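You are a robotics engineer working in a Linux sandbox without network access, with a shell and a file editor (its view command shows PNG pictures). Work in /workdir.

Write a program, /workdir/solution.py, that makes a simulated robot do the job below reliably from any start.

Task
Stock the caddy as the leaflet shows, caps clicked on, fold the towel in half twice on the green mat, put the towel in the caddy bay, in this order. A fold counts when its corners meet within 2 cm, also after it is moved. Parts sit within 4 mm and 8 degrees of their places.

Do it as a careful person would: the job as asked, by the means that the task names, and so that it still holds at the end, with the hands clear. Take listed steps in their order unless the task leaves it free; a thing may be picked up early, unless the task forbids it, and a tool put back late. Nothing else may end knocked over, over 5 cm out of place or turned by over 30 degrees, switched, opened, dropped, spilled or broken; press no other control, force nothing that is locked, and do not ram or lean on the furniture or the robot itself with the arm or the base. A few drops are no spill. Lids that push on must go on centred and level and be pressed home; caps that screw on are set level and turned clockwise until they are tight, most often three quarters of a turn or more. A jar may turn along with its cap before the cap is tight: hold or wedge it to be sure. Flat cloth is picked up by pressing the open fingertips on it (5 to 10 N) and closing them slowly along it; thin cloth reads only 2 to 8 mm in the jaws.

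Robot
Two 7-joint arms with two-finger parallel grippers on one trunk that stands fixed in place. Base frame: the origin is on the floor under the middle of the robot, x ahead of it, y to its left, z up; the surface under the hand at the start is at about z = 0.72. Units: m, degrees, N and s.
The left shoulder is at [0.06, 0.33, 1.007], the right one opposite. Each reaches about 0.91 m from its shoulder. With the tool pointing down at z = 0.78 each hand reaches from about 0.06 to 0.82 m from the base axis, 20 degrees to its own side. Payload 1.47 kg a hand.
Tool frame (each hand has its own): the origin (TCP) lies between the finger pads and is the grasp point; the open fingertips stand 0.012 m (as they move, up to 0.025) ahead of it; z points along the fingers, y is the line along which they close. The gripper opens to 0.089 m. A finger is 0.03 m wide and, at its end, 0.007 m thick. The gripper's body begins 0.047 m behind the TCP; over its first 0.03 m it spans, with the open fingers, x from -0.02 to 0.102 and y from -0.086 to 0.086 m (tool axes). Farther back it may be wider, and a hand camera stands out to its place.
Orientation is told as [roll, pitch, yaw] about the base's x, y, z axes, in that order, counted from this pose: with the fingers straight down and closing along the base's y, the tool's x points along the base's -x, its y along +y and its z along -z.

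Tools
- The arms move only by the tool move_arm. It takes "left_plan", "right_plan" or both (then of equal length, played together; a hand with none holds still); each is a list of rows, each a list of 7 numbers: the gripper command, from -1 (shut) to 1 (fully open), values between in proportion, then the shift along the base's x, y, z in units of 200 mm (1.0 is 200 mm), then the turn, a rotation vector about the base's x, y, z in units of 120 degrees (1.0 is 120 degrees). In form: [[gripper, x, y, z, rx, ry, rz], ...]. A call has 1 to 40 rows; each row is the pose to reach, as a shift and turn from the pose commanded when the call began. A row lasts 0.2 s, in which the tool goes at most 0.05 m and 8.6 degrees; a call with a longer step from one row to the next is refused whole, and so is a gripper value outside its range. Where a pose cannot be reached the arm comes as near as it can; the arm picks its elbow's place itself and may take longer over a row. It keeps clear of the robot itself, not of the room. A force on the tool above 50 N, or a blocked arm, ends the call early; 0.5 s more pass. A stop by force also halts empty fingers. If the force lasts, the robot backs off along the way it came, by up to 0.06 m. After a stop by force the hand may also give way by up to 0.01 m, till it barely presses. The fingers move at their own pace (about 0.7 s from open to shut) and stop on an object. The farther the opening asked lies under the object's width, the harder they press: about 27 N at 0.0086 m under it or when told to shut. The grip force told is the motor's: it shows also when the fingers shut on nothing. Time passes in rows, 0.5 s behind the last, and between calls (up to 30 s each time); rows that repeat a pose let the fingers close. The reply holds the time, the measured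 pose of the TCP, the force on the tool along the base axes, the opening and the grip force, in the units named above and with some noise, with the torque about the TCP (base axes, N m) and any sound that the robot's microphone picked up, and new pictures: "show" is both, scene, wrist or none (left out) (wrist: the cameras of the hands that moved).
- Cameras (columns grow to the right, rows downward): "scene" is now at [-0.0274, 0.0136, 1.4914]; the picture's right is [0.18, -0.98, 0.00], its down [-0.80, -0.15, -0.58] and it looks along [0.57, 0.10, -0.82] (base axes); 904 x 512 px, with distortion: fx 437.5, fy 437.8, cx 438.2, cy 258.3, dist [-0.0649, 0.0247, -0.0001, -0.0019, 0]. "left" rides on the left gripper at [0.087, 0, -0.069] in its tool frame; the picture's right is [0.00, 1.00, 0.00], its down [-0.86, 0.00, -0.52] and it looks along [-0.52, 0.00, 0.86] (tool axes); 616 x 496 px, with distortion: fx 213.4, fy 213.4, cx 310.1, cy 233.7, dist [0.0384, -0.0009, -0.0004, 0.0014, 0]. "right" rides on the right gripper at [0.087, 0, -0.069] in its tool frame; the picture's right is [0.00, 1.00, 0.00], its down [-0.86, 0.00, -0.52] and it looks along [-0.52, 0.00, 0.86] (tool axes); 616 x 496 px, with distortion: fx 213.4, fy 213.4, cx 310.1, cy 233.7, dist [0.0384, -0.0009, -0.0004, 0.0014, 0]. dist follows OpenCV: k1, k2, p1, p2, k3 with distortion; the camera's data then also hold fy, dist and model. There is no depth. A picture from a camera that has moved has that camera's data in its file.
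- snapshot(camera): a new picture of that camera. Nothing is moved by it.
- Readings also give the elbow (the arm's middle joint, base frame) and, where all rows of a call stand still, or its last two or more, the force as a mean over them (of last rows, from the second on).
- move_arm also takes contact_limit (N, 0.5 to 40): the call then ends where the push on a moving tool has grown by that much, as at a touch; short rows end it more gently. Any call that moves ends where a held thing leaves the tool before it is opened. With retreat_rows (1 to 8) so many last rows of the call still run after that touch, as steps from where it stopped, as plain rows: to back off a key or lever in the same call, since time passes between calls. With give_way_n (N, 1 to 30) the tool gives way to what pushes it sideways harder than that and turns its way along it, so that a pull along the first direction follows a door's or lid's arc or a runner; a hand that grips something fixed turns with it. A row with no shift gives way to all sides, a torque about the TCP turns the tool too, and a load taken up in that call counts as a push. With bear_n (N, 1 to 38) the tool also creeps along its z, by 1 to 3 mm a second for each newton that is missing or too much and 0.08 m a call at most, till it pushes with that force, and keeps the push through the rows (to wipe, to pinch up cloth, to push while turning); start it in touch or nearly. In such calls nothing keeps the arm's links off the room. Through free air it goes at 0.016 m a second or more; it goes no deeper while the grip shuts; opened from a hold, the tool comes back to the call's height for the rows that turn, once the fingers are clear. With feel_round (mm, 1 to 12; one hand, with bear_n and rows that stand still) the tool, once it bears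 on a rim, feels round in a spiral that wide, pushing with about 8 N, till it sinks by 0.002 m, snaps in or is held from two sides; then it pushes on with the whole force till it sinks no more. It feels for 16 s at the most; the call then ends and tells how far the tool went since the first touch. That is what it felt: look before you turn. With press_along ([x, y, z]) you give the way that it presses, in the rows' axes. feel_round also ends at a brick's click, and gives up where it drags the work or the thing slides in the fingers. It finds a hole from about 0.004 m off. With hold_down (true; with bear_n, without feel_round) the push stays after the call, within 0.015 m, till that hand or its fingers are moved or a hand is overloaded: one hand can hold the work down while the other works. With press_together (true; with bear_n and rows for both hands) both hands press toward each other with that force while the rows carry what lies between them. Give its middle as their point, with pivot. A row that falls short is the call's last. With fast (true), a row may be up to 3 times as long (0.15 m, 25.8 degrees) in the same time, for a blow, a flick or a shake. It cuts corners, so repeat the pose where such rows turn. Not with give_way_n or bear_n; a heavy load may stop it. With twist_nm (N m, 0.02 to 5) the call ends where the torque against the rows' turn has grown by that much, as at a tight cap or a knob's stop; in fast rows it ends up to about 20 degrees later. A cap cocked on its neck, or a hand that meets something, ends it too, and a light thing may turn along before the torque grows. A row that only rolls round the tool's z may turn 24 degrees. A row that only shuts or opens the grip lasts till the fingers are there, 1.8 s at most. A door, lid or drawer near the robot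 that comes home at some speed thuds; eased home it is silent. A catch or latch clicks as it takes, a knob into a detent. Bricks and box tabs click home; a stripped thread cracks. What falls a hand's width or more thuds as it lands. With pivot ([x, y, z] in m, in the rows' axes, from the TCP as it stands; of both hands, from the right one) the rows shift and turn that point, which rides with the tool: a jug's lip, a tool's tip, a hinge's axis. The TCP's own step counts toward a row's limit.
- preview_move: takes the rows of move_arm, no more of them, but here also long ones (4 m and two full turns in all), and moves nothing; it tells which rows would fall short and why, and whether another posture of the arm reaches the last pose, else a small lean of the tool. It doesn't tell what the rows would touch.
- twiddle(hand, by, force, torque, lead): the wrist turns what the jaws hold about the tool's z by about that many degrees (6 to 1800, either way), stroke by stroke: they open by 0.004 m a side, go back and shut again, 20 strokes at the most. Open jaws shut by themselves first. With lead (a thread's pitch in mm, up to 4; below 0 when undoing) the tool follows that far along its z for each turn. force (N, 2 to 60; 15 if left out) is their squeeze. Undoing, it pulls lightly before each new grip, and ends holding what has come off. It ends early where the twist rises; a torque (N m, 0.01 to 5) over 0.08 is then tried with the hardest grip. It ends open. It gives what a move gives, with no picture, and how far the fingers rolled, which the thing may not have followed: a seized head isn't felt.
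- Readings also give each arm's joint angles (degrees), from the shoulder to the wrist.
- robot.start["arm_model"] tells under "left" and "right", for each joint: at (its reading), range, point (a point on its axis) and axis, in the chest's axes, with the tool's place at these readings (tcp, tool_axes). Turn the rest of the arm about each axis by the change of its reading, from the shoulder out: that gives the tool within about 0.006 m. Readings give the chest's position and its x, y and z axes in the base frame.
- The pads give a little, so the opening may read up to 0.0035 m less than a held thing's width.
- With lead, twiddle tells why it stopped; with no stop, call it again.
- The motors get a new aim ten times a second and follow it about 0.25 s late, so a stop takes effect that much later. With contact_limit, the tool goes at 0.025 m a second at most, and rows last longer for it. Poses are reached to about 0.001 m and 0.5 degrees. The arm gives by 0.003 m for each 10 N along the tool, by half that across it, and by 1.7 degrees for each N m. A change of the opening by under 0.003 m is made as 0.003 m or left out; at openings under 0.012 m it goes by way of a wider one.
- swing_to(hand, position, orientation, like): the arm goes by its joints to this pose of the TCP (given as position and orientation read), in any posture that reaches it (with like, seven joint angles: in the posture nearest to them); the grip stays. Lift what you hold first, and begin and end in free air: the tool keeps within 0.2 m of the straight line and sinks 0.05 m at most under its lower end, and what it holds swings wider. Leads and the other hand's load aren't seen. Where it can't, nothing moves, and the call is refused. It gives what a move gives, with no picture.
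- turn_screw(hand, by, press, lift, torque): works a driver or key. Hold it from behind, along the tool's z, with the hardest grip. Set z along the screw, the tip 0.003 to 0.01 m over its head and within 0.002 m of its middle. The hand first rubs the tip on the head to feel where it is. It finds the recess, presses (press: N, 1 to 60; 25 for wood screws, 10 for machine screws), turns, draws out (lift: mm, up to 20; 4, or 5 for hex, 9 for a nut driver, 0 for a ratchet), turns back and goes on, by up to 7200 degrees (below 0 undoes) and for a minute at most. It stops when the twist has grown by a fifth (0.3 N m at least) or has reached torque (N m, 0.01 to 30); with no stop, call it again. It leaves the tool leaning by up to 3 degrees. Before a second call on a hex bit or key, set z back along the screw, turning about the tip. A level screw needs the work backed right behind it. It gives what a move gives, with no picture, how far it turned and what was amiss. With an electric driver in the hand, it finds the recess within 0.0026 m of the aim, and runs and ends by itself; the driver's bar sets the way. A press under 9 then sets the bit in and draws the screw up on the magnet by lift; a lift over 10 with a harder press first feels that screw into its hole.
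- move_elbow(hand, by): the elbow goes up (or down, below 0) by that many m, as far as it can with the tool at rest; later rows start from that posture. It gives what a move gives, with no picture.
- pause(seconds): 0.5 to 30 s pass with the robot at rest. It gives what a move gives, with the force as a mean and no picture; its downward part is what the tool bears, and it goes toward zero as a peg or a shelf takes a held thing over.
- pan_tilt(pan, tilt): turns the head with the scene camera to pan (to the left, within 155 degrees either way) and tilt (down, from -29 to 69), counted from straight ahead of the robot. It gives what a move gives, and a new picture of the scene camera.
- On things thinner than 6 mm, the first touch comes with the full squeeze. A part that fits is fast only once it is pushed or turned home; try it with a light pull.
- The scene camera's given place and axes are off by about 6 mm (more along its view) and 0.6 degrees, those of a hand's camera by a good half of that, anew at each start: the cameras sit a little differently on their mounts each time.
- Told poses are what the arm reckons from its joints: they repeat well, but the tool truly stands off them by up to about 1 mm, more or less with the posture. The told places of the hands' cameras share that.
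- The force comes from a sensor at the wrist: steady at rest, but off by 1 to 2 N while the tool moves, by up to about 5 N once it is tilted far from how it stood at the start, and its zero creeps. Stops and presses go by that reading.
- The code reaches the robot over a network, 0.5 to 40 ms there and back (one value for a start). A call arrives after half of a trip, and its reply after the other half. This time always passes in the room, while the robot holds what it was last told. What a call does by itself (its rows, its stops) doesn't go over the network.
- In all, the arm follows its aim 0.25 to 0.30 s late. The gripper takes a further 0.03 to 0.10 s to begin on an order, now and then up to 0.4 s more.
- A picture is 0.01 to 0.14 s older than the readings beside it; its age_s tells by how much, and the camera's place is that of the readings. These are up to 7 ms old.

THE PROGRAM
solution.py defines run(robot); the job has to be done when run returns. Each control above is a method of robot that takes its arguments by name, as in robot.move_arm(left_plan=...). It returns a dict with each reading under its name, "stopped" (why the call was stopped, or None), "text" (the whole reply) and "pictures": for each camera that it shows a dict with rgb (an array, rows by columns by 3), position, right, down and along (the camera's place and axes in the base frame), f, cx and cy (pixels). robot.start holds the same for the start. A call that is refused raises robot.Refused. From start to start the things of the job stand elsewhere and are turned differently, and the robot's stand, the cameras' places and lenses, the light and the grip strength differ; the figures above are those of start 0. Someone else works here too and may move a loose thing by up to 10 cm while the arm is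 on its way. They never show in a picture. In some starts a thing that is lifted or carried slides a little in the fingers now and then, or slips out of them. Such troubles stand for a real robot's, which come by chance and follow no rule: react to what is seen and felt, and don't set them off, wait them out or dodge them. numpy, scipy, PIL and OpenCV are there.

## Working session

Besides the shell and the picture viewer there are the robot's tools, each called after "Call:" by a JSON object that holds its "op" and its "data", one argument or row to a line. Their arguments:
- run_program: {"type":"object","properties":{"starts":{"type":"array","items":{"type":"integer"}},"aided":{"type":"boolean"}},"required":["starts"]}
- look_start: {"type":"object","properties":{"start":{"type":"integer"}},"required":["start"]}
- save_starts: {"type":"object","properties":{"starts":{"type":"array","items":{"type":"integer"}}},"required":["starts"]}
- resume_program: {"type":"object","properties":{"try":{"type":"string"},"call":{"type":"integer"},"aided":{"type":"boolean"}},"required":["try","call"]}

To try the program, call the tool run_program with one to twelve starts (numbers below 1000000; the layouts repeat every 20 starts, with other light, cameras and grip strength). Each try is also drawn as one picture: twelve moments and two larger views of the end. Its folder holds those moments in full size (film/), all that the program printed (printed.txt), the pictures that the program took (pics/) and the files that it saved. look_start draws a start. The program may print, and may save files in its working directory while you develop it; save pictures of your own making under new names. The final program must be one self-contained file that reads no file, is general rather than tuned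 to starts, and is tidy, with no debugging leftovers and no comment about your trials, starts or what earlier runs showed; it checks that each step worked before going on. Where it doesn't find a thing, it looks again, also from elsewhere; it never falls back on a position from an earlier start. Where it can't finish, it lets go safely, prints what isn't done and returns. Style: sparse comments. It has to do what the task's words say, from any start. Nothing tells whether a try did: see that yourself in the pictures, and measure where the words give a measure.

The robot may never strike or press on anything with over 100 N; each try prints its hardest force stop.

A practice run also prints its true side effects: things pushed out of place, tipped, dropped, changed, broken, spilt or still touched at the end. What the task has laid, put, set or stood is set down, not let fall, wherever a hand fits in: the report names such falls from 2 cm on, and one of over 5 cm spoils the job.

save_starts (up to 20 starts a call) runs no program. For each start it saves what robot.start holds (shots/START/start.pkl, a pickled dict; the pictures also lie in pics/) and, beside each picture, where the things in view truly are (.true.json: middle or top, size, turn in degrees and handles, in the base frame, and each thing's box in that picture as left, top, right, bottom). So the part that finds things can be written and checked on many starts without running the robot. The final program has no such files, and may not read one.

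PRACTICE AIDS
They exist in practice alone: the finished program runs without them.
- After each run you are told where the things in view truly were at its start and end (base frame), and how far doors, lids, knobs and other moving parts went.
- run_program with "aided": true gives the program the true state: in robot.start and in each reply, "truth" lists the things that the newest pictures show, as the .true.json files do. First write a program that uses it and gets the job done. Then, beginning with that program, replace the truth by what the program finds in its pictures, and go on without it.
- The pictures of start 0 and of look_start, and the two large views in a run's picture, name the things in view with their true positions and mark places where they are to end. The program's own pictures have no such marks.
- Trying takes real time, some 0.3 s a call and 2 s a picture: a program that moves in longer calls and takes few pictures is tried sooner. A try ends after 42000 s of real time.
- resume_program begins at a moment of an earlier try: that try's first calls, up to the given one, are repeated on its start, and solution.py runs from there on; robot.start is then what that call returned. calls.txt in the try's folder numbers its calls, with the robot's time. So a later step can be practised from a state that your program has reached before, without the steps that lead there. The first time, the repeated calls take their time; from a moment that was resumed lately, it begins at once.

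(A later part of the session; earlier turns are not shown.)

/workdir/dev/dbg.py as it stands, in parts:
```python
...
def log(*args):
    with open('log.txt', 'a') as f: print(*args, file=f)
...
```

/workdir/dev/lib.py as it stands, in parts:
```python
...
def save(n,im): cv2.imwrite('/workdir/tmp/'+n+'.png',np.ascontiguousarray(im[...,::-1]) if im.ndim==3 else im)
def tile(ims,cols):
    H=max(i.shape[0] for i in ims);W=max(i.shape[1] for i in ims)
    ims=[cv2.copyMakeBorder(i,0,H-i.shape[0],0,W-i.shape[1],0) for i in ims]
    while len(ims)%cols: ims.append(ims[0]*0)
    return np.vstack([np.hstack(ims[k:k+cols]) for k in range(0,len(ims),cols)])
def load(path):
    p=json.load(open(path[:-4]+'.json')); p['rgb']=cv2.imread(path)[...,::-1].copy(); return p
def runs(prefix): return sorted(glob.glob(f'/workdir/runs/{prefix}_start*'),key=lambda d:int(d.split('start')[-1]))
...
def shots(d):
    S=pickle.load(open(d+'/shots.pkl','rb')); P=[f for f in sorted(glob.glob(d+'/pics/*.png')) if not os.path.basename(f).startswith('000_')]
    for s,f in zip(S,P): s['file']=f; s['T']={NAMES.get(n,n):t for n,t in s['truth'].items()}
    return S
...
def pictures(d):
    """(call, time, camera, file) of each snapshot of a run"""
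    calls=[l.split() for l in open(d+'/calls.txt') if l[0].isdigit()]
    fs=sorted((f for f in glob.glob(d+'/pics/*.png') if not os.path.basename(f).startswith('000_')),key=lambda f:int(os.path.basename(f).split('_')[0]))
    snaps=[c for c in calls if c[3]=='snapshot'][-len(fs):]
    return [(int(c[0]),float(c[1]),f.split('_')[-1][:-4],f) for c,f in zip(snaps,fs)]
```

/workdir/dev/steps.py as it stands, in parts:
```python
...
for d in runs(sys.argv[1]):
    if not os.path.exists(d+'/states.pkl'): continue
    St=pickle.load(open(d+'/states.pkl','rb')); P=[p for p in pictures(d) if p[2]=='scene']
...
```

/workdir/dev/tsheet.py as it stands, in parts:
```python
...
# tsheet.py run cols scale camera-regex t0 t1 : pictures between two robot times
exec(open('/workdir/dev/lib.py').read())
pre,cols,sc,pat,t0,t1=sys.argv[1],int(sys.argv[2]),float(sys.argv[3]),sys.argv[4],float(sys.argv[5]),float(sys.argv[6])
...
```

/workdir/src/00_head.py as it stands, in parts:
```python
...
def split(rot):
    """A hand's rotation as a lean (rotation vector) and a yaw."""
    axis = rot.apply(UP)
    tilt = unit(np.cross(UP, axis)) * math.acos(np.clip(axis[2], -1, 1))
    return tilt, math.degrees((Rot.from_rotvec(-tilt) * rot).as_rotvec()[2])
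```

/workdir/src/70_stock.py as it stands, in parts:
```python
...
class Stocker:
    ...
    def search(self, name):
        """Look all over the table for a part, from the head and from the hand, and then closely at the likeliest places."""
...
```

```bash
cd /workdir; for s in 120 121 122 124 126 130 133 134 135 137; do echo "=== $s"; sed -n '/STOCKED/,$p' runs/032_start$s/log.txt | grep  "quad\|edge\|MISSED\|STEP\|true \[" | grep -v "^   quad.*XX" | sed 's/\[\[.*\]\]//' | awk '/STEP/{printf "\n%s %s |", $1,$2; next} /true/{sub(/.*open/,"open"); printf " %s |",$0; next} {printf " %s |", $0}' | sed 's/   */ /g' | cut -c1-260; done
```

```text
=== 120

STEP 323.0 | open 0.25 top 0.792 DIST [49, 107, 142, 154, 173, 177] | quad sides [0.172 0.136 0.175 0.19 ] skew 0.053 gaps [0.018 0.008 0.003 0.018] filled 0.943 | edge 0.121 [129, 76] area 0.24 | MISSED 371.6 the fingers caught no cloth |
STEP 390.0 | open 0.24 top 0.777 DIST [10, 44, 50, 160, 166, 209] | quad sides [0.21 0.157 0.156 0.158] skew 0.090 gaps [0.022 0.003 0.021 0.011] filled 0.958 | edge 0.13 [106, 118] area 0.23 | MISSED 544.0 the fingers caught no cloth |
STEP 561.4 | open 0.22 top 0.785 DIST [40, 49, 88, 196, 205, 212] | quad sides [0.208 0.129 0.149 0.128] skew 0.010 gaps [0.009 0.026 0.022 0.013] filled 0.930 | edge 0.113 [168, 125] area 0.19 |
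STEP 651.1 | open 0.86 top 0.761 DIST [273, 278, 290, 295, 379, 423] | quad sides [0.32 0.293 0.313 0.273] skew 0.022 gaps [0.001 0.011 0.03 0.006] filled 0.990 | edge 0.269 [111, 157] area 0.82 |
STEP 749.3 | open 0.84 top 0.742 DIST [237, 276, 279, 306, 385, 388] | quad sides [0.298 0.3 0.331 0.256] skew 0.011 gaps [0. 0.018 0.013 0.003] filled 0.983 | edge 0.282 [133, 116] area 0.79 |
STEP 853.5 | open 0.84 top 0.756 DIST [241, 265, 288, 320, 383, 400] | quad sides [0.322 0.298 0.307 0.266] skew 0.030 gaps [0.001 0.012 0.018 0.008] filled 0.986 | edge 0.293 [107, 116] area 0.81 | edge 0.293 [107, 116] area 0.81 |
STEP 911.2 | open 0.92 top 0.746 DIST [279, 293, 327, 344, 428, 453] | quad sides [0.343 0.289 0.313 0.292] skew 0.033 gaps [0.003 0.001 0.01 0.009] filled 0.997 | edge 0.28 [78, 100] area 0.88 | edge 0.28 [78, 100] area 0.88 |
STEP 969.1 | open 0.92 top 0.739 DIST [280, 295, 326, 345, 432, 451] | quad sides [0.343 0.284 0.319 0.295] skew 0.018 gaps [0.007 0.001 0.007 0.008] filled 0.995 |
STEP 1067.3 | open 0.71 top 0.756 DIST [200, 246, 272, 312, 346, 372] | quad sides [0.336 0.243 0.284 0.242] skew 0.052 gaps [0. 0.019 0.007 0.001] filled 0.984 | edge 0.233 [107, 116] area 0.67 | MISSED 1129.1 the towel slipped out | open 0.21 top 0.781 DIST 
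=== 121

STEP 416.9 | open 0.31 top 0.775 DIST [13, 138, 150, 178, 241, 250] | quad sides [0.171 0.146 0.23 0.202] skew 0.046 gaps [0.019 0.013 0.029 0.025] filled 0.925 | edge 0.125 [113, 93] area 0.28 |
STEP 514.5 | open 0.72 top 0.749 DIST [155, 260, 300, 318, 351, 429] | quad sides [0.356 0.211 0.313 0.232] skew 0.020 gaps [0.001 0.014 0.014 0.001] filled 0.968 | edge 0.2 [109, 138] area 0.66 |
STEP 613.0 | open 0.88 top 0.753 DIST [282, 294, 295, 298, 411, 415] | quad sides [0.312 0.294 0.317 0.274] skew 0.002 gaps [0.001 0.009 0.006 0. ] filled 0.996 | edge 0.283 [107, 101] area 0.83 | edge 0.283 [107, 101] area 0.83 |
STEP 663.9 | open 0.92 top 0.74 DIST [260, 297, 338, 341, 429, 449] | quad sides [0.34 0.268 0.334 0.302] skew 0.008 gaps [0.001 0.001 0.005 0.007] filled 0.994 | edge 0.271 [69, 99] area 0.88 | edge 0.271 [69, 99] area 0.88 |
STEP 717.1 | open 0.85 top 0.748 DIST [260, 292, 314, 337, 412, 441] | quad sides [0.341 0.263 0.328 0.273] skew 0.044 gaps [0.006 0.006 0.004 0.012] filled 0.999 |
STEP 814.5 | open 0.92 top 0.74 DIST [276, 296, 336, 346, 434, 456] | quad sides [0.368 0.296 0.323 0.264] skew 0.004 gaps [0.004 0.009 0.009 0. ] filled 0.991 | edge 0.292 [102, 106] area 0.88 | edge 0.292 [102, 106] area 0.88 |
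STEP 868.7 | open 0.95 top 0.739 DIST [275, 298, 338, 352, 446, 450] | quad sides [0.35 0.276 0.34 0.298] skew 0.005 gaps [0.004 0.001 0.008 0.006] filled 0.983 | edge 0.268 [87, 93] area 0.90 |
STEP 966.5 | open 0.89 top 0.746 DIST [271, 290, 316, 341, 409, 453] | quad sides [0.331 0.293 0.344 0.258] skew 0.019 gaps [0.001 0.004 0.009 0.017] filled 0.976 | edge 0.288 [90, 103] area 0.84 | edge 0.288 [90, 103] area 0.84 | MISSED 993.5 the fingers caug
STEP 1009.9 | open 0.18 top 0.766 DIST [42, 57, 60, 148, 184, 190] | quad sides [0.117 0.15 0.108 0.206] skew 0.033 gaps [0.028 0.01 0.009 0.012] filled 0.935 | edge 0.118 [131, 64] area 0.17 | open 0.51 top 0.752 DIST [199, 217, 253, 267, 287, 373] |
=== 122

STEP 329.5 | open 0.3 top 0.776 DIST [70, 112, 149, 173, 227, 232] | quad sides [0.273 0.173 0.166 0.179] skew 0.050 gaps [0.02 0.066 0.017 0.013] filled 0.901 | edge 0.1 [174, 108] area 0.30 |
STEP 435.7 | open 0.64 top 0.748 DIST [116, 243, 300, 324, 345, 427] | quad sides [0.353 0.18 0.301 0.233] skew 0.024 gaps [0.002 0.01 0.018 0.001] filled 0.999 | edge 0.156 [105, 154] area 0.61 |
STEP 539.8 | open 0.63 top 0.755 DIST [110, 245, 255, 295, 347, 361] | quad sides [0.361 0.176 0.297 0.24 ] skew 0.026 gaps [0.006 0.013 0.012 0.004] filled 0.976 | edge 0.154 [104, 134] area 0.60 |
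STEP 631.4 | open 0.63 top 0.758 DIST [116, 252, 259, 268, 297, 379] | quad sides [0.34 0.18 0.293 0.256] skew 0.063 gaps [0.011 0.015 0.002 0.001] filled 0.985 | edge 0.171 [104, 127] area 0.61 |
STEP 721.8 | open 0.55 top 0.759 DIST [146, 210, 219, 266, 304, 338] | quad sides [0.334 0.176 0.271 0.233] skew 0.108 gaps [0.004 0.029 0.005 0.01 ] filled 0.974 | edge 0.126 [103, 169] area 0.51 |
STEP 809.8 | open 0.69 top 0.757 DIST [109, 256, 307, 309, 343, 406] | quad sides [0.348 0.186 0.333 0.247] skew 0.038 gaps [0. 0.006 0.008 0.005] filled 0.983 | edge 0.184 [104, 116] area 0.66 |
STEP 910.6 | open 0.65 top 0.763 DIST [194, 210, 254, 268, 278, 373] | quad sides [0.337 0.208 0.271 0.25 ] skew 0.058 gaps [0.013 0.025 0.012 0.003] filled 0.963 | edge 0.184 [109, 140] area 0.60 |
STEP 1010.0 | open 0.38 top 0.762 DIST [40, 189, 210, 248, 276, 350] | quad sides [0.191 0.336 0.129 0.196] skew 0.016 gaps [0.029 0.004 0. 0.016] filled 1.008 | edge 0.348 [92, 66] area 0.35 |
STEP 1113.0 | open 0.62 top 0.745 DIST [127, 190, 280, 311, 337, 419] | quad sides [0.35 0.187 0.299 0.218] skew 0.055 gaps [0.001 0.015 0.01 0.005] filled 1.020 | edge 0.168 [106, 129] area 0.61 | open 0.27 top 0.777 DIST [38, 102, 127, 234, 258, 260] |
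=== 124

STEP 325.2 | open 0.3 top 0.777 DIST [46, 97, 126, 174, 218, 227] | quad sides [0.233 0.137 0.213 0.187] skew 0.007 gaps [0.018 0.036 0.024 0.038] filled 0.898 | edge 0.068 [174, 164] area 0.30 |
STEP 415.3 | open 0.41 top 0.764 DIST [55, 188, 239, 263, 297, 411] | quad sides [0.178 0.346 0.143 0.205] skew 0.003 gaps [0.036 0.007 0.01 0.019] filled 1.072 | edge 0.321 [100, 168] area 0.39 |
STEP 511.0 | open 0.76 top 0.761 DIST [234, 261, 294, 306, 380, 390] | quad sides [0.315 0.304 0.278 0.235] skew 0.009 gaps [0.001 0.02 0.014 0.001] filled 0.989 | edge 0.283 [108, 113] area 0.72 | edge 0.283 [108, 113] area 0.72 |
STEP 560.7 | open 0.9 top 0.746 DIST [260, 296, 339, 342, 435, 443] | quad sides [0.358 0.242 0.343 0.303] skew 0.004 gaps [0.016 0.001 0.005 0.016] filled 0.986 | edge 0.254 [110, 108] area 0.87 |
STEP 656.9 | open 0.79 top 0.758 DIST [267, 274, 288, 291, 376, 415] | quad sides [0.335 0.301 0.291 0.249] skew 0.015 gaps [0.004 0.012 0.025 0.004] filled 0.995 | edge 0.268 [113, 124] area 0.79 |
STEP 767.4 | open 0.62 top 0.751 DIST [188, 211, 266, 289, 324, 378] | quad sides [0.351 0.201 0.276 0.221] skew 0.032 gaps [0.001 0.019 0.006 0.001] filled 1.011 | edge 0.185 [108, 129] area 0.61 |
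STEP 877.7 | open 0.23 top 0.777 DIST [95, 180, 181, 244, 245, 327] | quad sides [0.197 0.101 0.281 0.096] skew 0.063 gaps [0.038 0.007 0.008 0. ] filled 1.261 | edge 0.011 [87, 87] area 0.23 |
STEP 973.8 | open 0.57 top 0.752 DIST [215, 216, 257, 277, 287, 393] | quad sides [0.332 0.217 0.241 0.207] skew 0.077 gaps [0.007 0.033 0.005 0.001] filled 1.019 | edge 0.211 [100, 151] area 0.55 |
STEP 1070.8 | open 0.81 top 0.744 DIST [241, 293, 328, 344, 402, 453] | quad sides [0.312 0.346 0.244 0.294] skew 0.018 gaps [0.017 0.014 0.007 0.001] filled 0.996 | edge 0.338 [107, 109] area 0.81 | open 0.77 top 0.747 DIST [243, 263, 287, 291, 355, 407] |
=== 126

STEP 307.9 | open 0.29 top 0.779 DIST [73, 103, 147, 149, 215, 223] | quad sides [0.152 0.165 0.24 0.201] skew 0.038 gaps [0.01 0.003 0.037 0.035] filled 0.937 | edge 0.127 [127, 154] area 0.29 |
STEP 401.1 | open 0.33 top 0.76 DIST [60, 158, 216, 242, 245, 329] | quad sides [0.131 0.321 0.161 0.197] skew 0.025 gaps [0. 0.001 0.001 0.036] filled 1.078 | edge 0.325 [78, 105] area 0.33 |
STEP 488.7 | open 0.77 top 0.746 DIST [245, 256, 269, 336, 385, 392] | quad sides [0.349 0.287 0.293 0.244] skew 0.028 gaps [0.001 0.015 0.004 0.008] filled 0.976 | edge 0.268 [109, 112] area 0.76 | MISSED 505.5 the fingers caught no cloth |
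STEP 510.0 | open 0.78 top 0.747 DIST [245, 252, 278, 338, 386, 396] | quad sides [0.353 0.296 0.295 0.239] skew 0.018 gaps [0.001 0.016 0.008 0.007] filled 0.974 | edge 0.277 [112, 110] area 0.77 | edge 0.277 [112, 110] area 0.77 |
STEP 557.4 | open 0.93 top 0.744 DIST [270, 297, 339, 348, 440, 449] | quad sides [0.364 0.279 0.343 0.303] skew 0.016 gaps [0.005 0.008 0.005 0.012] filled 0.991 | edge 0.269 [111, 93] area 0.94 |
STEP 649.3 | open 0.93 top 0.742 DIST [272, 292, 346, 357, 447, 454] | quad sides [0.344 0.299 0.345 0.272] skew 0.024 gaps [0.001 0.003 0.012 0.001] filled 1.003 | edge 0.289 [106, 111] area 0.91 | edge 0.289 [106, 111] area 0.91 |
STEP 703.2 | open 0.9 top 0.743 DIST [270, 298, 342, 343, 437, 453] | quad sides [0.334 0.263 0.33 0.305] skew 0.000 gaps [0.011 0. 0.009 0.01 ] filled 0.991 | edge 0.255 [75, 119] area 0.86 |
STEP 785.9 | open 0.36 top 0.764 DIST [37, 227, 232, 235, 248, 291] | quad sides [0.228 0.171 0.161 0.218] skew 0.105 gaps [0. 0.001 0.016 0.011] filled 1.096 | edge 0.314 [66, 115] area 0.34 |
STEP 874.2 | open 0.59 top 0.757 DIST [188, 229, 234, 301, 305, 368] | quad sides [0.24 0.218 0.27 0.325] skew 0.088 gaps [0.014 0.017 0.011 0.005] filled 0.987 | edge 0.257 [142, 98] area 0.60 | open 0.37 top 0.752 DIST [26, 209, 216, 240, 264, 375] |
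=== 130

STEP 439.4 | open 0.28 top 0.782 DIST [37, 107, 137, 164, 205, 210] | quad sides [0.158 0.16 0.226 0.175] skew 0.066 gaps [0.009 0.014 0.053 0.018] filled 0.910 | edge 0.106 [172, 150] area 0.25 |
STEP 537.0 | open 0.68 top 0.748 DIST [93, 228, 294, 348, 350, 437] | quad sides [0.378 0.18 0.305 0.238] skew 0.062 gaps [0.005 0.023 0.005 0.003] filled 0.948 | edge 0.164 [112, 133] area 0.60 |
STEP 640.8 | open 0.75 top 0.76 DIST [170, 248, 311, 314, 329, 414] | quad sides [0.332 0.229 0.292 0.245] skew 0.004 gaps [0.015 0.011 0.011 0.005] filled 0.986 | edge 0.212 [110, 111] area 0.67 |
STEP 738.7 | open 0.67 top 0.761 DIST [190, 211, 240, 291, 296, 352] | quad sides [0.338 0.21 0.281 0.249] skew 0.020 gaps [0.015 0.022 0.005 0.003] filled 0.933 | edge 0.199 [124, 124] area 0.61 |
STEP 836.6 | open 0.79 top 0.749 DIST [230, 243, 279, 324, 373, 380] | quad sides [0.335 0.295 0.285 0.244] skew 0.036 gaps [0.001 0.024 0.017 0.014] filled 0.948 | edge 0.263 [108, 127] area 0.73 |
STEP 934.3 | open 0.79 top 0.75 DIST [257, 274, 277, 300, 368, 411] | quad sides [0.324 0.291 0.275 0.237] skew 0.018 gaps [0.001 0.018 0.023 0.001] filled 0.995 | edge 0.254 [116, 138] area 0.72 |
STEP 1037.8 | open 0.62 top 0.747 DIST [195, 202, 260, 273, 310, 353] | quad sides [0.265 0.284 0.245 0.223] skew 0.022 gaps [0.001 0.012 0.013 0.001] filled 0.981 | edge 0.297 [117, 97] area 0.58 | edge 0.297 [117, 97] area 0.58 |
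STEP 1097.4 | open 0.77 top 0.742 DIST [208, 272, 281, 288, 324, 411] | quad sides [0.292 0.295 0.272 0.272] skew 0.051 gaps [0.001 0.005 0.001 0.007] filled 0.992 | edge 0.293 [95, 69] area 0.73 | edge 0.293 [95, 69] area 0.73 |
STEP 1143.8 | open 0.75 top 0.746 DIST [207, 281, 281, 288, 329, 411] | quad sides [0.274 0.293 0.267 0.274] skew 0.020 gaps [0.005 0.001 0.004 0.005] filled 0.999 | open 0.45 top 0.754 DIST [48, 220, 257, 273, 297, 394] |
=== 133

STEP 295.8 | open 0.3 top 0.777 DIST [76, 103, 140, 169, 191, 222] | quad sides [0.229 0.125 0.178 0.209] skew 0.005 gaps [0.02 0.029 0.015 0.029] filled 0.930 | edge 0.062 [111, 162] area 0.28 |
STEP 395.2 | open 0.7 top 0.751 DIST [144, 253, 294, 296, 357, 431] | quad sides [0.371 0.19 0.295 0.252] skew 0.034 gaps [0.009 0.02 0.008 0.002] filled 0.987 | edge 0.182 [107, 138] area 0.65 |
STEP 498.4 | open 0.7 top 0.751 DIST [187, 205, 295, 296, 339, 367] | quad sides [0.26 0.299 0.253 0.28 ] skew 0.059 gaps [0.002 0.015 0.007 0.026] filled 0.977 | edge 0.3 [124, 106] area 0.66 | edge 0.3 [124, 106] area 0.66 |
STEP 547.1 | open 0.79 top 0.744 DIST [201, 276, 277, 287, 337, 395] | quad sides [0.302 0.299 0.279 0.28 ] skew 0.036 gaps [0.001 0.006 0.001 0.011] filled 0.990 | edge 0.298 [97, 80] area 0.77 | edge 0.298 [97, 80] area 0.77 |
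STEP 593.9 | open 0.77 top 0.751 DIST [199, 274, 277, 277, 330, 392] | quad sides [0.305 0.288 0.274 0.278] skew 0.049 gaps [0.001 0.007 0.006 0.012] filled 0.985 |
STEP 688.1 | open 0.8 top 0.749 DIST [227, 261, 268, 323, 361, 395] | quad sides [0.322 0.288 0.295 0.261] skew 0.029 gaps [0. 0.008 0.016 0.014] filled 0.991 | edge 0.273 [101, 132] area 0.77 |
STEP 783.3 | open 0.35 top 0.756 DIST [49, 215, 234, 250, 294, 377] | quad sides [0.128 0.311 0.151 0.191] skew 0.026 gaps [0.002 0.004 0.001 0.043] filled 1.057 | edge 0.377 [89, 68] area 0.30 |
STEP 876.8 | open 0.31 top 0.758 DIST [29, 199, 221, 250, 272, 367] | quad sides [0.131 0.293 0.1 0.188] skew 0.030 gaps [0.016 0. 0.001 0.022] filled 1.239 | edge 0.364 [76, 73] area 0.28 | MISSED 938.9 the fingers caught no cloth |
STEP 956.0 | open 0.23 top 0.77 DIST [45, 77, 98, 205, 234, 258] | quad sides [0.21 0.145 0.168 0.12 ] skew 0.050 gaps [0.001 0.009 0.015 0.004] filled 0.967 | edge 0.145 [117, 74] area 0.21 | MISSED 1109.2 the fingers caught no cloth | open 0.45 top 0.758 DIS
=== 134

STEP 155.7 | open 0.29 top 0.778 DIST [41, 119, 138, 174, 234, 235] | quad sides [0.201 0.177 0.198 0.215] skew 0.112 gaps [0.074 0.012 0.022 0.021] filled 0.850 | edge 0.134 [150, 113] area 0.28 |
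STEP 244.7 | open 0.71 top 0.758 DIST [192, 232, 267, 305, 317, 375] | quad sides [0.324 0.242 0.297 0.232] skew 0.011 gaps [0. 0.009 0.015 0.006] filled 0.974 | edge 0.228 [103, 123] area 0.66 |
STEP 339.5 | open 0.9 top 0.747 DIST [285, 292, 295, 297, 411, 415] | quad sides [0.324 0.292 0.313 0.282] skew 0.016 gaps [0.001 0.005 0.007 0.001] filled 1.007 | edge 0.289 [102, 102] area 0.85 | edge 0.289 [102, 102] area 0.85 |
STEP 384.6 | open 0.9 top 0.747 DIST [280, 282, 337, 341, 439, 442] | quad sides [0.34 0.266 0.336 0.278] skew 0.027 gaps [0.001 0.005 0.002 0.01 ] filled 0.996 | edge 0.27 [94, 70] area 0.85 | edge 0.27 [94, 70] area 0.85 |
STEP 432.9 | open 0.91 top 0.741 DIST [278, 281, 337, 339, 437, 441] | quad sides [0.336 0.26 0.341 0.304] skew 0.009 gaps [0.012 0.001 0.003 0.01 ] filled 0.985 |
STEP 519.5 | open 0.43 top 0.754 DIST [66, 227, 249, 268, 324, 389] | quad sides [0.175 0.201 0.325 0.145] skew 0.004 gaps [0.017 0.017 0.001 0.001] filled 1.018 | edge 0.046 [89, 141] area 0.36 |
STEP 612.5 | open 0.53 top 0.749 DIST [155, 197, 254, 277, 348, 359] | quad sides [0.328 0.156 0.238 0.231] skew 0.078 gaps [0.001 0.011 0.004 0.001] filled 1.045 | edge 0.111 [107, 132] area 0.48 |
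STEP 707.2 | open 0.83 top 0.748 DIST [227, 288, 320, 347, 399, 439] | quad sides [0.275 0.358 0.273 0.293] skew 0.032 gaps [0.001 0.012 0.03 0. ] filled 0.966 | edge 0.34 [112, 114] area 0.79 |
STEP 797.7 | open 0.91 top 0.744 DIST [279, 292, 338, 343, 424, 464] | quad sides [0.365 0.294 0.33 0.265] skew 0.010 gaps [0.006 0.01 0.005 0.001] filled 0.992 | edge 0.287 [102, 107] area 0.89 | edge 0.287 [102, 107] area 0.89 | open 0.89 top 0.746 DIST [276
=== 135

STEP 63.3 | open 0.25 top 0.783 DIST [79, 103, 106, 119, 124, 157] | quad sides [0.158 0.202 0.134 0.183] skew 0.004 gaps [0.008 0.013 0.026 0.009] filled 0.932 | edge 0.197 [120, 143] area 0.24 | MISSED 164.9 the towel is not where it was |
STEP 181.6 | open 0.19 top 0.785 DIST [39, 52, 56, 72, 108, 110] | quad sides [0.111 0.137 0.163 0.168] skew 0.079 gaps [0.02 0.009 0.025 0.009] filled 0.953 | edge 0.159 [141, 113] area 0.16 |
STEP 303.7 | open 0.86 top 0.75 DIST [256, 274, 276, 294, 384, 394] | quad sides [0.317 0.291 0.324 0.272] skew 0.022 gaps [0.001 0.017 0.022 0.015] filled 0.990 | edge 0.288 [123, 140] area 0.83 |
STEP 401.9 | open 0.82 top 0.767 DIST [221, 229, 281, 308, 358, 368] | quad sides [0.335 0.295 0.293 0.273] skew 0.001 gaps [0.001 0.01 0.022 0.015] filled 0.985 | edge 0.269 [111, 154] area 0.81 |
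STEP 494.3 | open 0.79 top 0.743 DIST [221, 274, 283, 293, 349, 404] | quad sides [0.309 0.31 0.277 0.241] skew 0.013 gaps [0.001 0.019 0.024 0.001] filled 0.999 | edge 0.271 [110, 157] area 0.74 | MISSED 509.0 the fingers caught no cloth |
STEP 515.0 | open 0.77 top 0.743 DIST [220, 274, 279, 292, 353, 396] | quad sides [0.303 0.306 0.271 0.241] skew 0.010 gaps [0.001 0.015 0.024 0.001] filled 1.001 | edge 0.278 [111, 150] area 0.72 |
STEP 606.9 | open 0.33 top 0.775 DIST [51, 209, 221, 228, 241, 321] | quad sides [0.192 0.143 0.16 0.201] skew 0.106 gaps [0.001 0.001 0.005 0.001] filled 1.238 | edge 0.353 [110, 75] area 0.30 | MISSED 634.5 a hand did not get there |
STEP 648.1 | open 0.21 top 0.783 DIST [33, 55, 78, 162, 178, 185] | quad sides [0.195 0.15 0.142 0.147] skew 0.045 gaps [0.022 0.018 0.027 0. ] filled 0.890 | edge 0.101 [127, 113] area 0.20 |
STEP 750.2 | open 0.8 top 0.753 DIST [229, 270, 287, 330, 391, 395] | quad sides [0.324 0.291 0.309 0.255] skew 0.010 gaps [0.001 0.011 0.019 0.01 ] filled 0.984 | edge 0.269 [110, 130] area 0.79 | open 0.63 top 0.763 DIST [141, 191, 297, 300, 328, 397] |
=== 137

STEP 316.7 | open 0.3 top 0.776 DIST [27, 120, 137, 173, 212, 235] | quad sides [0.166 0.165 0.2 0.185] skew 0.028 gaps [0.016 0.016 0.032 0.02 ] filled 0.958 | edge 0.134 [147, 153] area 0.28 |
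STEP 410.2 | open 0.72 top 0.747 DIST [111, 242, 313, 343, 353, 439] | quad sides [0.37 0.188 0.325 0.247] skew 0.016 gaps [0.012 0.009 0.003 0.001] filled 1.004 | edge 0.185 [108, 116] area 0.69 |
STEP 515.3 | open 0.49 top 0.75 DIST [131, 199, 246, 247, 330, 333] | quad sides [0.323 0.145 0.254 0.221] skew 0.077 gaps [0.003 0.018 0.007 0.001] filled 1.034 | edge 0.082 [125, 164] area 0.46 | MISSED 590.2 the towel slipped out |
STEP 610.8 | open 0.29 top 0.773 DIST [41, 68, 109, 182, 221, 286] | quad sides [0.244 0.127 0.242 0.123] skew 0.027 gaps [0.01 0.019 0.001 0.018] filled 0.965 | edge 0.162 [170, 104] area 0.27 |
STEP 708.4 | open 0.62 top 0.757 DIST [90, 267, 315, 319, 322, 389] | quad sides [0.274 0.301 0.202 0.344] skew 0.167 gaps [0.001 0.042 0.006 0.036] filled 0.965 | edge 0.284 [119, 162] area 0.60 |
STEP 804.5 | open 0.64 top 0.755 DIST [218, 226, 265, 291, 335, 418] | quad sides [0.371 0.21 0.295 0.216] skew 0.048 gaps [0.006 0.023 0.01 0.002] filled 1.008 | edge 0.188 [118, 139] area 0.65 |
STEP 918.3 | open 0.31 top 0.77 DIST [99, 151, 167, 201, 264, 348] | quad sides [0.186 0.151 0.313 0.134] skew 0.068 gaps [0.001 0.002 0.013 0.001] filled 1.058 | edge 0.012 [84, 95] area 0.30 |
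STEP 1009.5 | open 0.77 top 0.744 DIST [207, 210, 326, 336, 355, 424] | quad sides [0.257 0.332 0.243 0.324] skew 0.045 gaps [0.005 0.016 0.012 0.001] filled 0.996 | edge 0.333 [103, 110] area 0.75 |
STEP 1105.1 | open 0.88 top 0.74 DIST [242, 293, 337, 341, 411, 450] | quad sides [0.342 0.297 0.332 0.258] skew 0.032 gaps [0.008 0.018 0.017 0. ] filled 0.992 | edge 0.286 [116, 138] area 0.86 | open 0.82 top 0.757 DIST [261, 276, 288, 295, 393, 399] |
```

```bash
cd /workdir; for s in 120 121 122 124 126 130 133 134 135 137; do echo "=== $s"; sed -n '/STOCKED/,$p' runs/032_start$s/log.txt | awk '/^STEP/{n++} n==1' | grep -v "quad\|edge\|^   true" | sed 's/from.*true corner/tc/; s/   */ /g; s/towel \[\[\(.*\)\]\] open/T \1 o/; s/sides.*//' | tr '\n' '|' | cut -c1-900; echo; done
```

```text
=== 120
STEP 323.0 folds 0 smoothed 0| scoop left [0.386 0.322] 25 tc 3 at 19 z 0.723| pinch 342.3 {'left': 0.0036}| T 0.344, 0.141, 0.881], [0.283, 0.11, 0.795], [0.407, 0.133, 0.972], [0.356, 0.171, 1.19 o 0.14 top 1.212 | tail 0.354 35| scoop right [0.413 0.264] 34 tc 1 at 1 z 0.727| !! 369.1 ['stopped in row 3 (right hand): the held thing left the tool; the commanded pose is now the measured one'] [[64, 52, -5, 86, -20, 21, 44]]| pinch 371.6 {'right': 0.0}|MISSED 371.6 the fingers caught no cloth|

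=== 121
STEP 416.9 folds 0 smoothed 0| scoop left [0.471 0.274] 1 tc 3 at 4 z 0.723| pinch 434.7 {'left': 0.0028}| T 0.391, 0.081, 0.875], [0.386, 0.065, 0.784], [0.398, 0.093, 0.949], [0.403, 0.117, 1.217 o 0.14 top 1.217 | tail 0.367 43| scoop right [0.488 0.174] 44 tc 1 at 1 z 0.726| pinch 460.1 {'right': 0.0024}| span 0.441 [0.0028, 0.0024]| T 0.396, 0.394, 0.818], [0.294, 0.22, 1.011], [0.456, 0.463, 0.829], [0.541, 0.627, 1.026 o 0.16 top 1.026 | scoop left [0.466 0.346] -26 tc 0 at 1 z 0.725| pinch 492.9 {'left': 0.0028}| span 0.231 [0.0024, 0.0024]| T 0.427, 0.467, 1.125], [0.347, 0.221, 1.119], [0.418, 0.315, 0.816], [0.455, 0.458, 0.783 o 0.12 top 1.125 |

=== 122
STEP 329.5 folds 0 smoothed 0| scoop left [0.345 0.289] 5 tc 3 at 26 z 0.723| pinch 353.6 {'left': 0.0028}| T 0.336, 0.028, 0.893], [0.278, -0.014, 0.808], [0.399, 0.074, 0.96], [0.366, 0.076, 1.174 o 0.15 top 1.207 | tail 0.362 36| scoop right [0.425 0.147] 35 tc 1 at 2 z 0.724| pinch 381.4 {'right': 0.0028}| span 0.422 [0.0028, 0.0028]| T 0.359, 0.348, 0.822], [0.249, 0.178, 1.019], [0.386, 0.432, 0.856], [0.496, 0.579, 0.984 o 0.18 top 1.019 | scoop left [0.425 0.307] -26 tc 0 at 3 z 0.73| pinch 416.6 {'left': 0.0032}| span 0.232 [0.0036, 0.0028]| T 0.383, 0.407, 1.126], [0.299, 0.172, 1.127], [0.356, 0.314, 0.849], [0.435, 0.377, 0.791 o 0.14 top 1.127 |

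=== 124
STEP 325.2 folds 0 smoothed 0| scoop left [0.468 0.355] -10 tc 3 at 19 z 0.723| !! 334.3 ['stopped in row 2 (left hand): the held thing left the tool; the commanded pose is now the measured one'] [[14, 18, -8, 139, 113, 4, -116]]| pinch 336.9 {'left': 0.008}| T 0.391, 0.081, 0.867], [0.354, 0.082, 0.783], [0.432, 0.049, 0.976], [0.419, 0.128, 1.196 o 0.13 top 1.218 | tail 0.357 39| scoop right [0.473 0.2 ] 37 tc 1 at 1 z 0.727| pinch 361.6 {'right': 0.0024}| span 0.437 [0.0088, 0.0024]| T 0.414, 0.394, 0.831], [0.296, 0.224, 1.014], [0.437, 0.476, 0.831], [0.538, 0.626, 0.989 o 0.17 top 1.02 | scoop left [0.485 0.348] -18 tc 0 at 1 z 0.726| pinch 394.5 {'left': 0.0045}| span 0.231 [0.0029, 0.0024]| T 0.43, 0.459, 1.124], [0.351, 0.222, 1.121], [0.41, 0.486, 1.08], [0.459, 0.495, 0.849 o 0.15 top 1.125 |

=== 126
STEP 307.9 folds 0 smoothed 0| scoop left [0.703 0.002] 142 tc 2 at 1 z 0.723| pinch 326.4 {'left': 0.0023}| T 0.475, -0.084, 0.793], [0.389, -0.004, 0.931], [0.456, -0.009, 1.194], [0.435, -0.015, 0.928 o 0.11 top 1.21 | tail 0.374 55| scoop right [ 0.613 -0.025] 63 tc 0 at 5 z 0.723| !! 348.5 ['stopped in row 4 (right hand): the held thing left the tool; the commanded pose is now the measured one'] [[19, 43, 11, 102, 26, 17, -60]]| pinch 351.4 {'right': 0.0023}| span 0.428 [0.0023, 0.0023]| T 0.345, 0.081, 1.005], [0.469, 0.246, 0.861], [0.599, 0.494, 1.004], [0.486, 0.329, 0.813 o 0.16 top 1.021 | scoop left [0.554 0.185] -20 tc 1 at 8 z 0.723| pinch 380.1 {'left': 0.0032}| span 0.2 [0.0032, 0.0023]| T 0.397, 0.08, 1.109], [0.472, 0.312, 1.133], [0.532, 0.313, 0.829], [0.453, 0.302, 1.0 o 0.18 top 1.133 |

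=== 130
STEP 439.4 folds 0 smoothed 0| scoop left [0.51 0.361] -3 tc 3 at 16 z 0.723| pinch 458.1 {'left': 0.0026}| T 0.446, 0.081, 0.88], [0.397, 0.061, 0.796], [0.504, 0.07, 0.975], [0.465, 0.132, 1.185 o 0.14 top 1.208 | tail 0.348 36| scoop right [0.515 0.217] 33 tc 1 at 1 z 0.727| pinch 488.9 {'right': 0.0023}| span 0.416 [0.0033, 0.0023]| T 0.461, 0.386, 0.809], [0.353, 0.231, 1.009], [0.524, 0.476, 0.836], [0.596, 0.631, 0.993 o 0.17 top 1.019 | scoop left [0.517 0.354] -23 tc 0 at 0 z 0.728| pinch 518.9 {'left': 0.0023}| span 0.229 [0.0023, 0.0023]| T 0.481, 0.455, 1.122], [0.398, 0.218, 1.115], [0.456, 0.343, 0.836], [0.526, 0.425, 0.788 o 0.12 top 1.122 |

=== 133
STEP 295.8 folds 0 smoothed 0| scoop left [0.342 0.26 ] -11 tc 3 at 24 z 0.723| pinch 315.0 {'left': 0.0031}| T 0.342, 0.031, 0.886], [0.311, -0.024, 0.802], [0.406, 0.043, 0.978], [0.354, 0.067, 1.205 o 0.15 top 1.218 | tail 0.37 31| scoop right [0.42 0.139] 31 tc 1 at 1 z 0.725| pinch 344.0 {'right': 0.0029}| span 0.439 [0.0031, 0.0029]| T 0.367, 0.332, 0.817], [0.244, 0.172, 1.011], [0.436, 0.407, 0.848], [0.49, 0.577, 1.016 o 0.18 top 1.03 | scoop left [0.426 0.299] -27 tc 0 at 1 z 0.725| pinch 376.7 {'left': 0.0029}| span 0.232 [0.0029, 0.0029]| T 0.371, 0.425, 1.13], [0.299, 0.172, 1.121], [0.352, 0.293, 0.83], [0.417, 0.404, 0.788 o 0.11 top 1.13 |

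=== 134
STEP 155.7 folds 0 smoothed 0| scoop left [0.427 0.085] 4 tc 3 at 3 z 0.723| pinch 173.7 {'left': 0.0029}| T 0.398, -0.023, 0.869], [0.355, -0.05, 0.767], [0.441, -0.086, 0.938], [0.412, -0.022, 1.217 o 0.14 top 1.217 | ## MOVED swab tube [0.405, -0.098, 0.759] -> [0.524, -0.135, 0.734] tilt 90 yaw -36.0 142.0 between 161.0 184.2| tail 0.371 45| scoop right [0.488 0.021] 45 tc 1 at 2 z 0.725| pinch 198.5 {'right': 0.0023}| span 0.435 [0.0029, 0.0023]| T 0.402, 0.249, 0.824], [0.308, 0.066, 1.02], [0.436, 0.318, 0.825], [0.549, 0.49, 1.024 o 0.15 top 1.024 | scoop left [0.477 0.201] -21 tc 0 at 2 z 0.723| pinch 224.8 {'left': 0.002}| span 0.235 [0.002, 0.0023]| T 0.425, 0.322, 1.126], [0.355, 0.059, 1.132], [0.416, 0.16, 0.827], [0.454, 0.29, 0.776 o 0.11 top 1.132 |

=== 135
STEP 63.3 folds 0 smoothed 0| scoop left [0.533 0.434] -76 tc 0 at 93 z 0.723| pinch 77.1 {'left': 0.0081}| T 0.344, 0.159, 0.99], [0.314, 0.011, 0.88], [0.299, 0.125, 0.938], [0.321, 0.053, 1.14 o 0.15 top 1.217 | tail 0.264 51| scoop left [0.632 0.303] 85 tc 1 at 82 z 0.723| pinch 111.5 {'left': 0.0035}| T 0.363, 0.139, 1.01], [0.365, 0.078, 1.093], [0.317, 0.116, 0.987], [0.339, 0.027, 0.977 o 0.12 top 1.208 | tail 0.169 52| scoop left [0.596 0.371] 33 tc 3 at 49 z 0.723| pinch 154.4 {'left': 0.0061}| T 0.399, 0.066, 1.039], [0.338, 0.076, 1.158], [0.377, 0.102, 1.092], [0.382, 0.152, 1.078 o 0.13 top 1.22 |MISSED 164.9 the towel is not where it was|

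=== 137
STEP 316.7 folds 0 smoothed 0| scoop left [0.425 0.045] -11 tc 3 at 12 z 0.723| pinch 337.0 {'left': 0.003}| T 0.345, -0.109, 0.865], [0.286, -0.123, 0.783], [0.389, -0.149, 0.974], [0.364, -0.07, 1.194 o 0.14 top 1.207 | tail 0.376 31| scoop right [ 0.398 -0.001] 31 tc 1 at 1 z 0.728| pinch 360.1 {'right': 0.0022}| span 0.437 [0.003, 0.0022]| T 0.344, 0.187, 0.809], [0.246, 0.022, 1.015], [0.384, 0.277, 0.829], [0.489, 0.434, 0.986 o 0.16 top 1.017 | scoop left [0.405 0.143] -23 tc 0 at 2 z 0.725| pinch 390.6 {'left': 0.0019}| span 0.229 [0.0019, 0.0022]| T 0.381, 0.256, 1.125], [0.3, 0.023, 1.126], [0.362, 0.136, 0.833], [0.414, 0.249, 0.785 o 0.12 top 1.126 |
```

```bash
cd /workdir; cat > dev/first.py <<'E'
#!/usr/bin/env python3
# first.py run camera k0 k1 : the k0..k1-th pictures of that camera after the first STEP, for each start
exec(open('/workdir/dev/lib.py').read())
cam,ks=sys.argv[2],[int(k) for k in sys.argv[3].split(',')]
sc=float(sys.argv[4]); only=sys.argv[5].split(',') if len(sys.argv)>5 else None
ims=[]
for d in runs(sys.argv[1]):
    if not os.path.exists(d+'/states.pkl') or (only and d.split('start')[-1] not in only): continue
    St=pickle.load(open(d+'/states.pkl','rb')); P=[p for p in pictures(d) if re.search(cam,p[2]) and p[1]>=St[0]['t']-.11]
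    for k in ks:
        if k>=len(P): ims.append(ims[-1]*0); continue
        n,t,c,f=P[k]; im=cv2.imread(f)[...,::-1]
        if c=='scene': im=cv2.resize(im[40:412,120:582],(616,496))
        im=cv2.resize(im,None,fx=sc,fy=sc,interpolation=cv2.INTER_AREA if sc<1 else cv2.INTER_CUBIC)
        cv2.putText(im,f"{d.split('start')[-1]}:c{n} t{t:.0f} {c}",(4,14),0,0.45,(255,0,0),1); ims.append(im)
save('a',tile(ims,int(os.environ.get('COLS',len(ks)))))
E
cd dev; COLS=4 python3 first.py 032 scene 3,4,5,6 0.62 121,122,124,126,134
```

```text
(no output)
```

View /workdir/tmp/a.png

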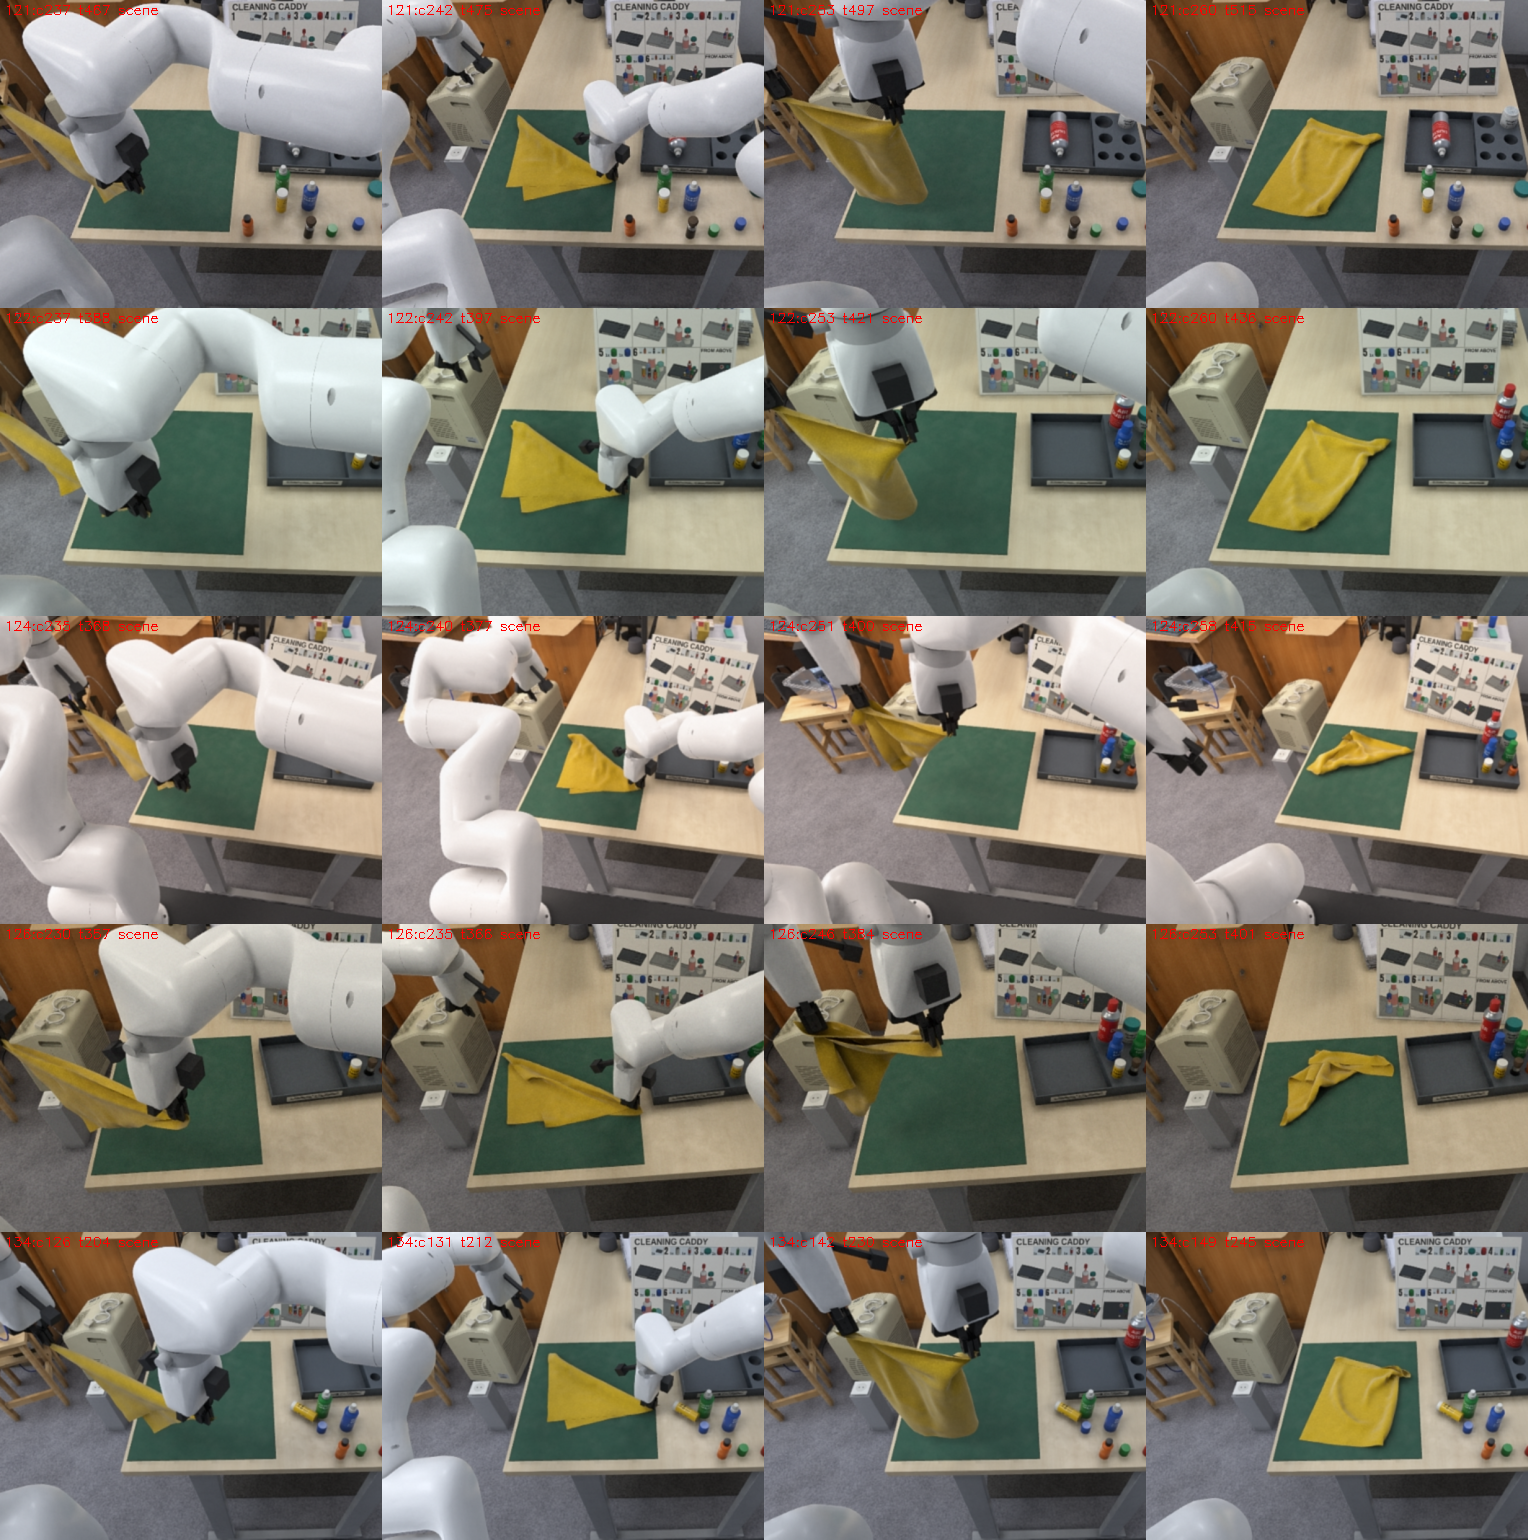

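```bash
cd /workdir/dev; cat > t_apex.py <<'E'
exec(open('/workdir/dev/lib.py').read())
ims=[]
for d in runs('032'):
    S=shots(d); St=pickle.load(open(d+'/states.pkl','rb'))
    L=open(d+'/log.txt').read().split('STOCKED')[1].split('\n')
    # triangle pictures: scene shots where right hand is low and holds
    n=0
    P=pictures(d)
    for s in S:
        pass
    fs=[p for p in P]
    for k,(c,t,cam,f) in enumerate(fs):
        j=json.load(open(f[:-4]+'.json'))
        if cam=='left' and k and fs[k-1][2]=='scene' and fs[k-2][2]=='scene' and fs[k-3][2]=='right' and t>St[0]['t']:
            n+=1
            if n>2: break
            im=cv2.imread(f)[...,::-1]; im=cv2.resize(im[20:400,80:540],None,fx=.65,fy=.65,interpolation=cv2.INTER_AREA)
            cv2.putText(im,f"{d.split('start')[-1]}:c{c}",(4,14),0,0.45,(255,0,0),1); ims.append(im)
save('a',tile(ims,5)); print(len(ims))
E
python3 t_apex.py
```

```text
20
```

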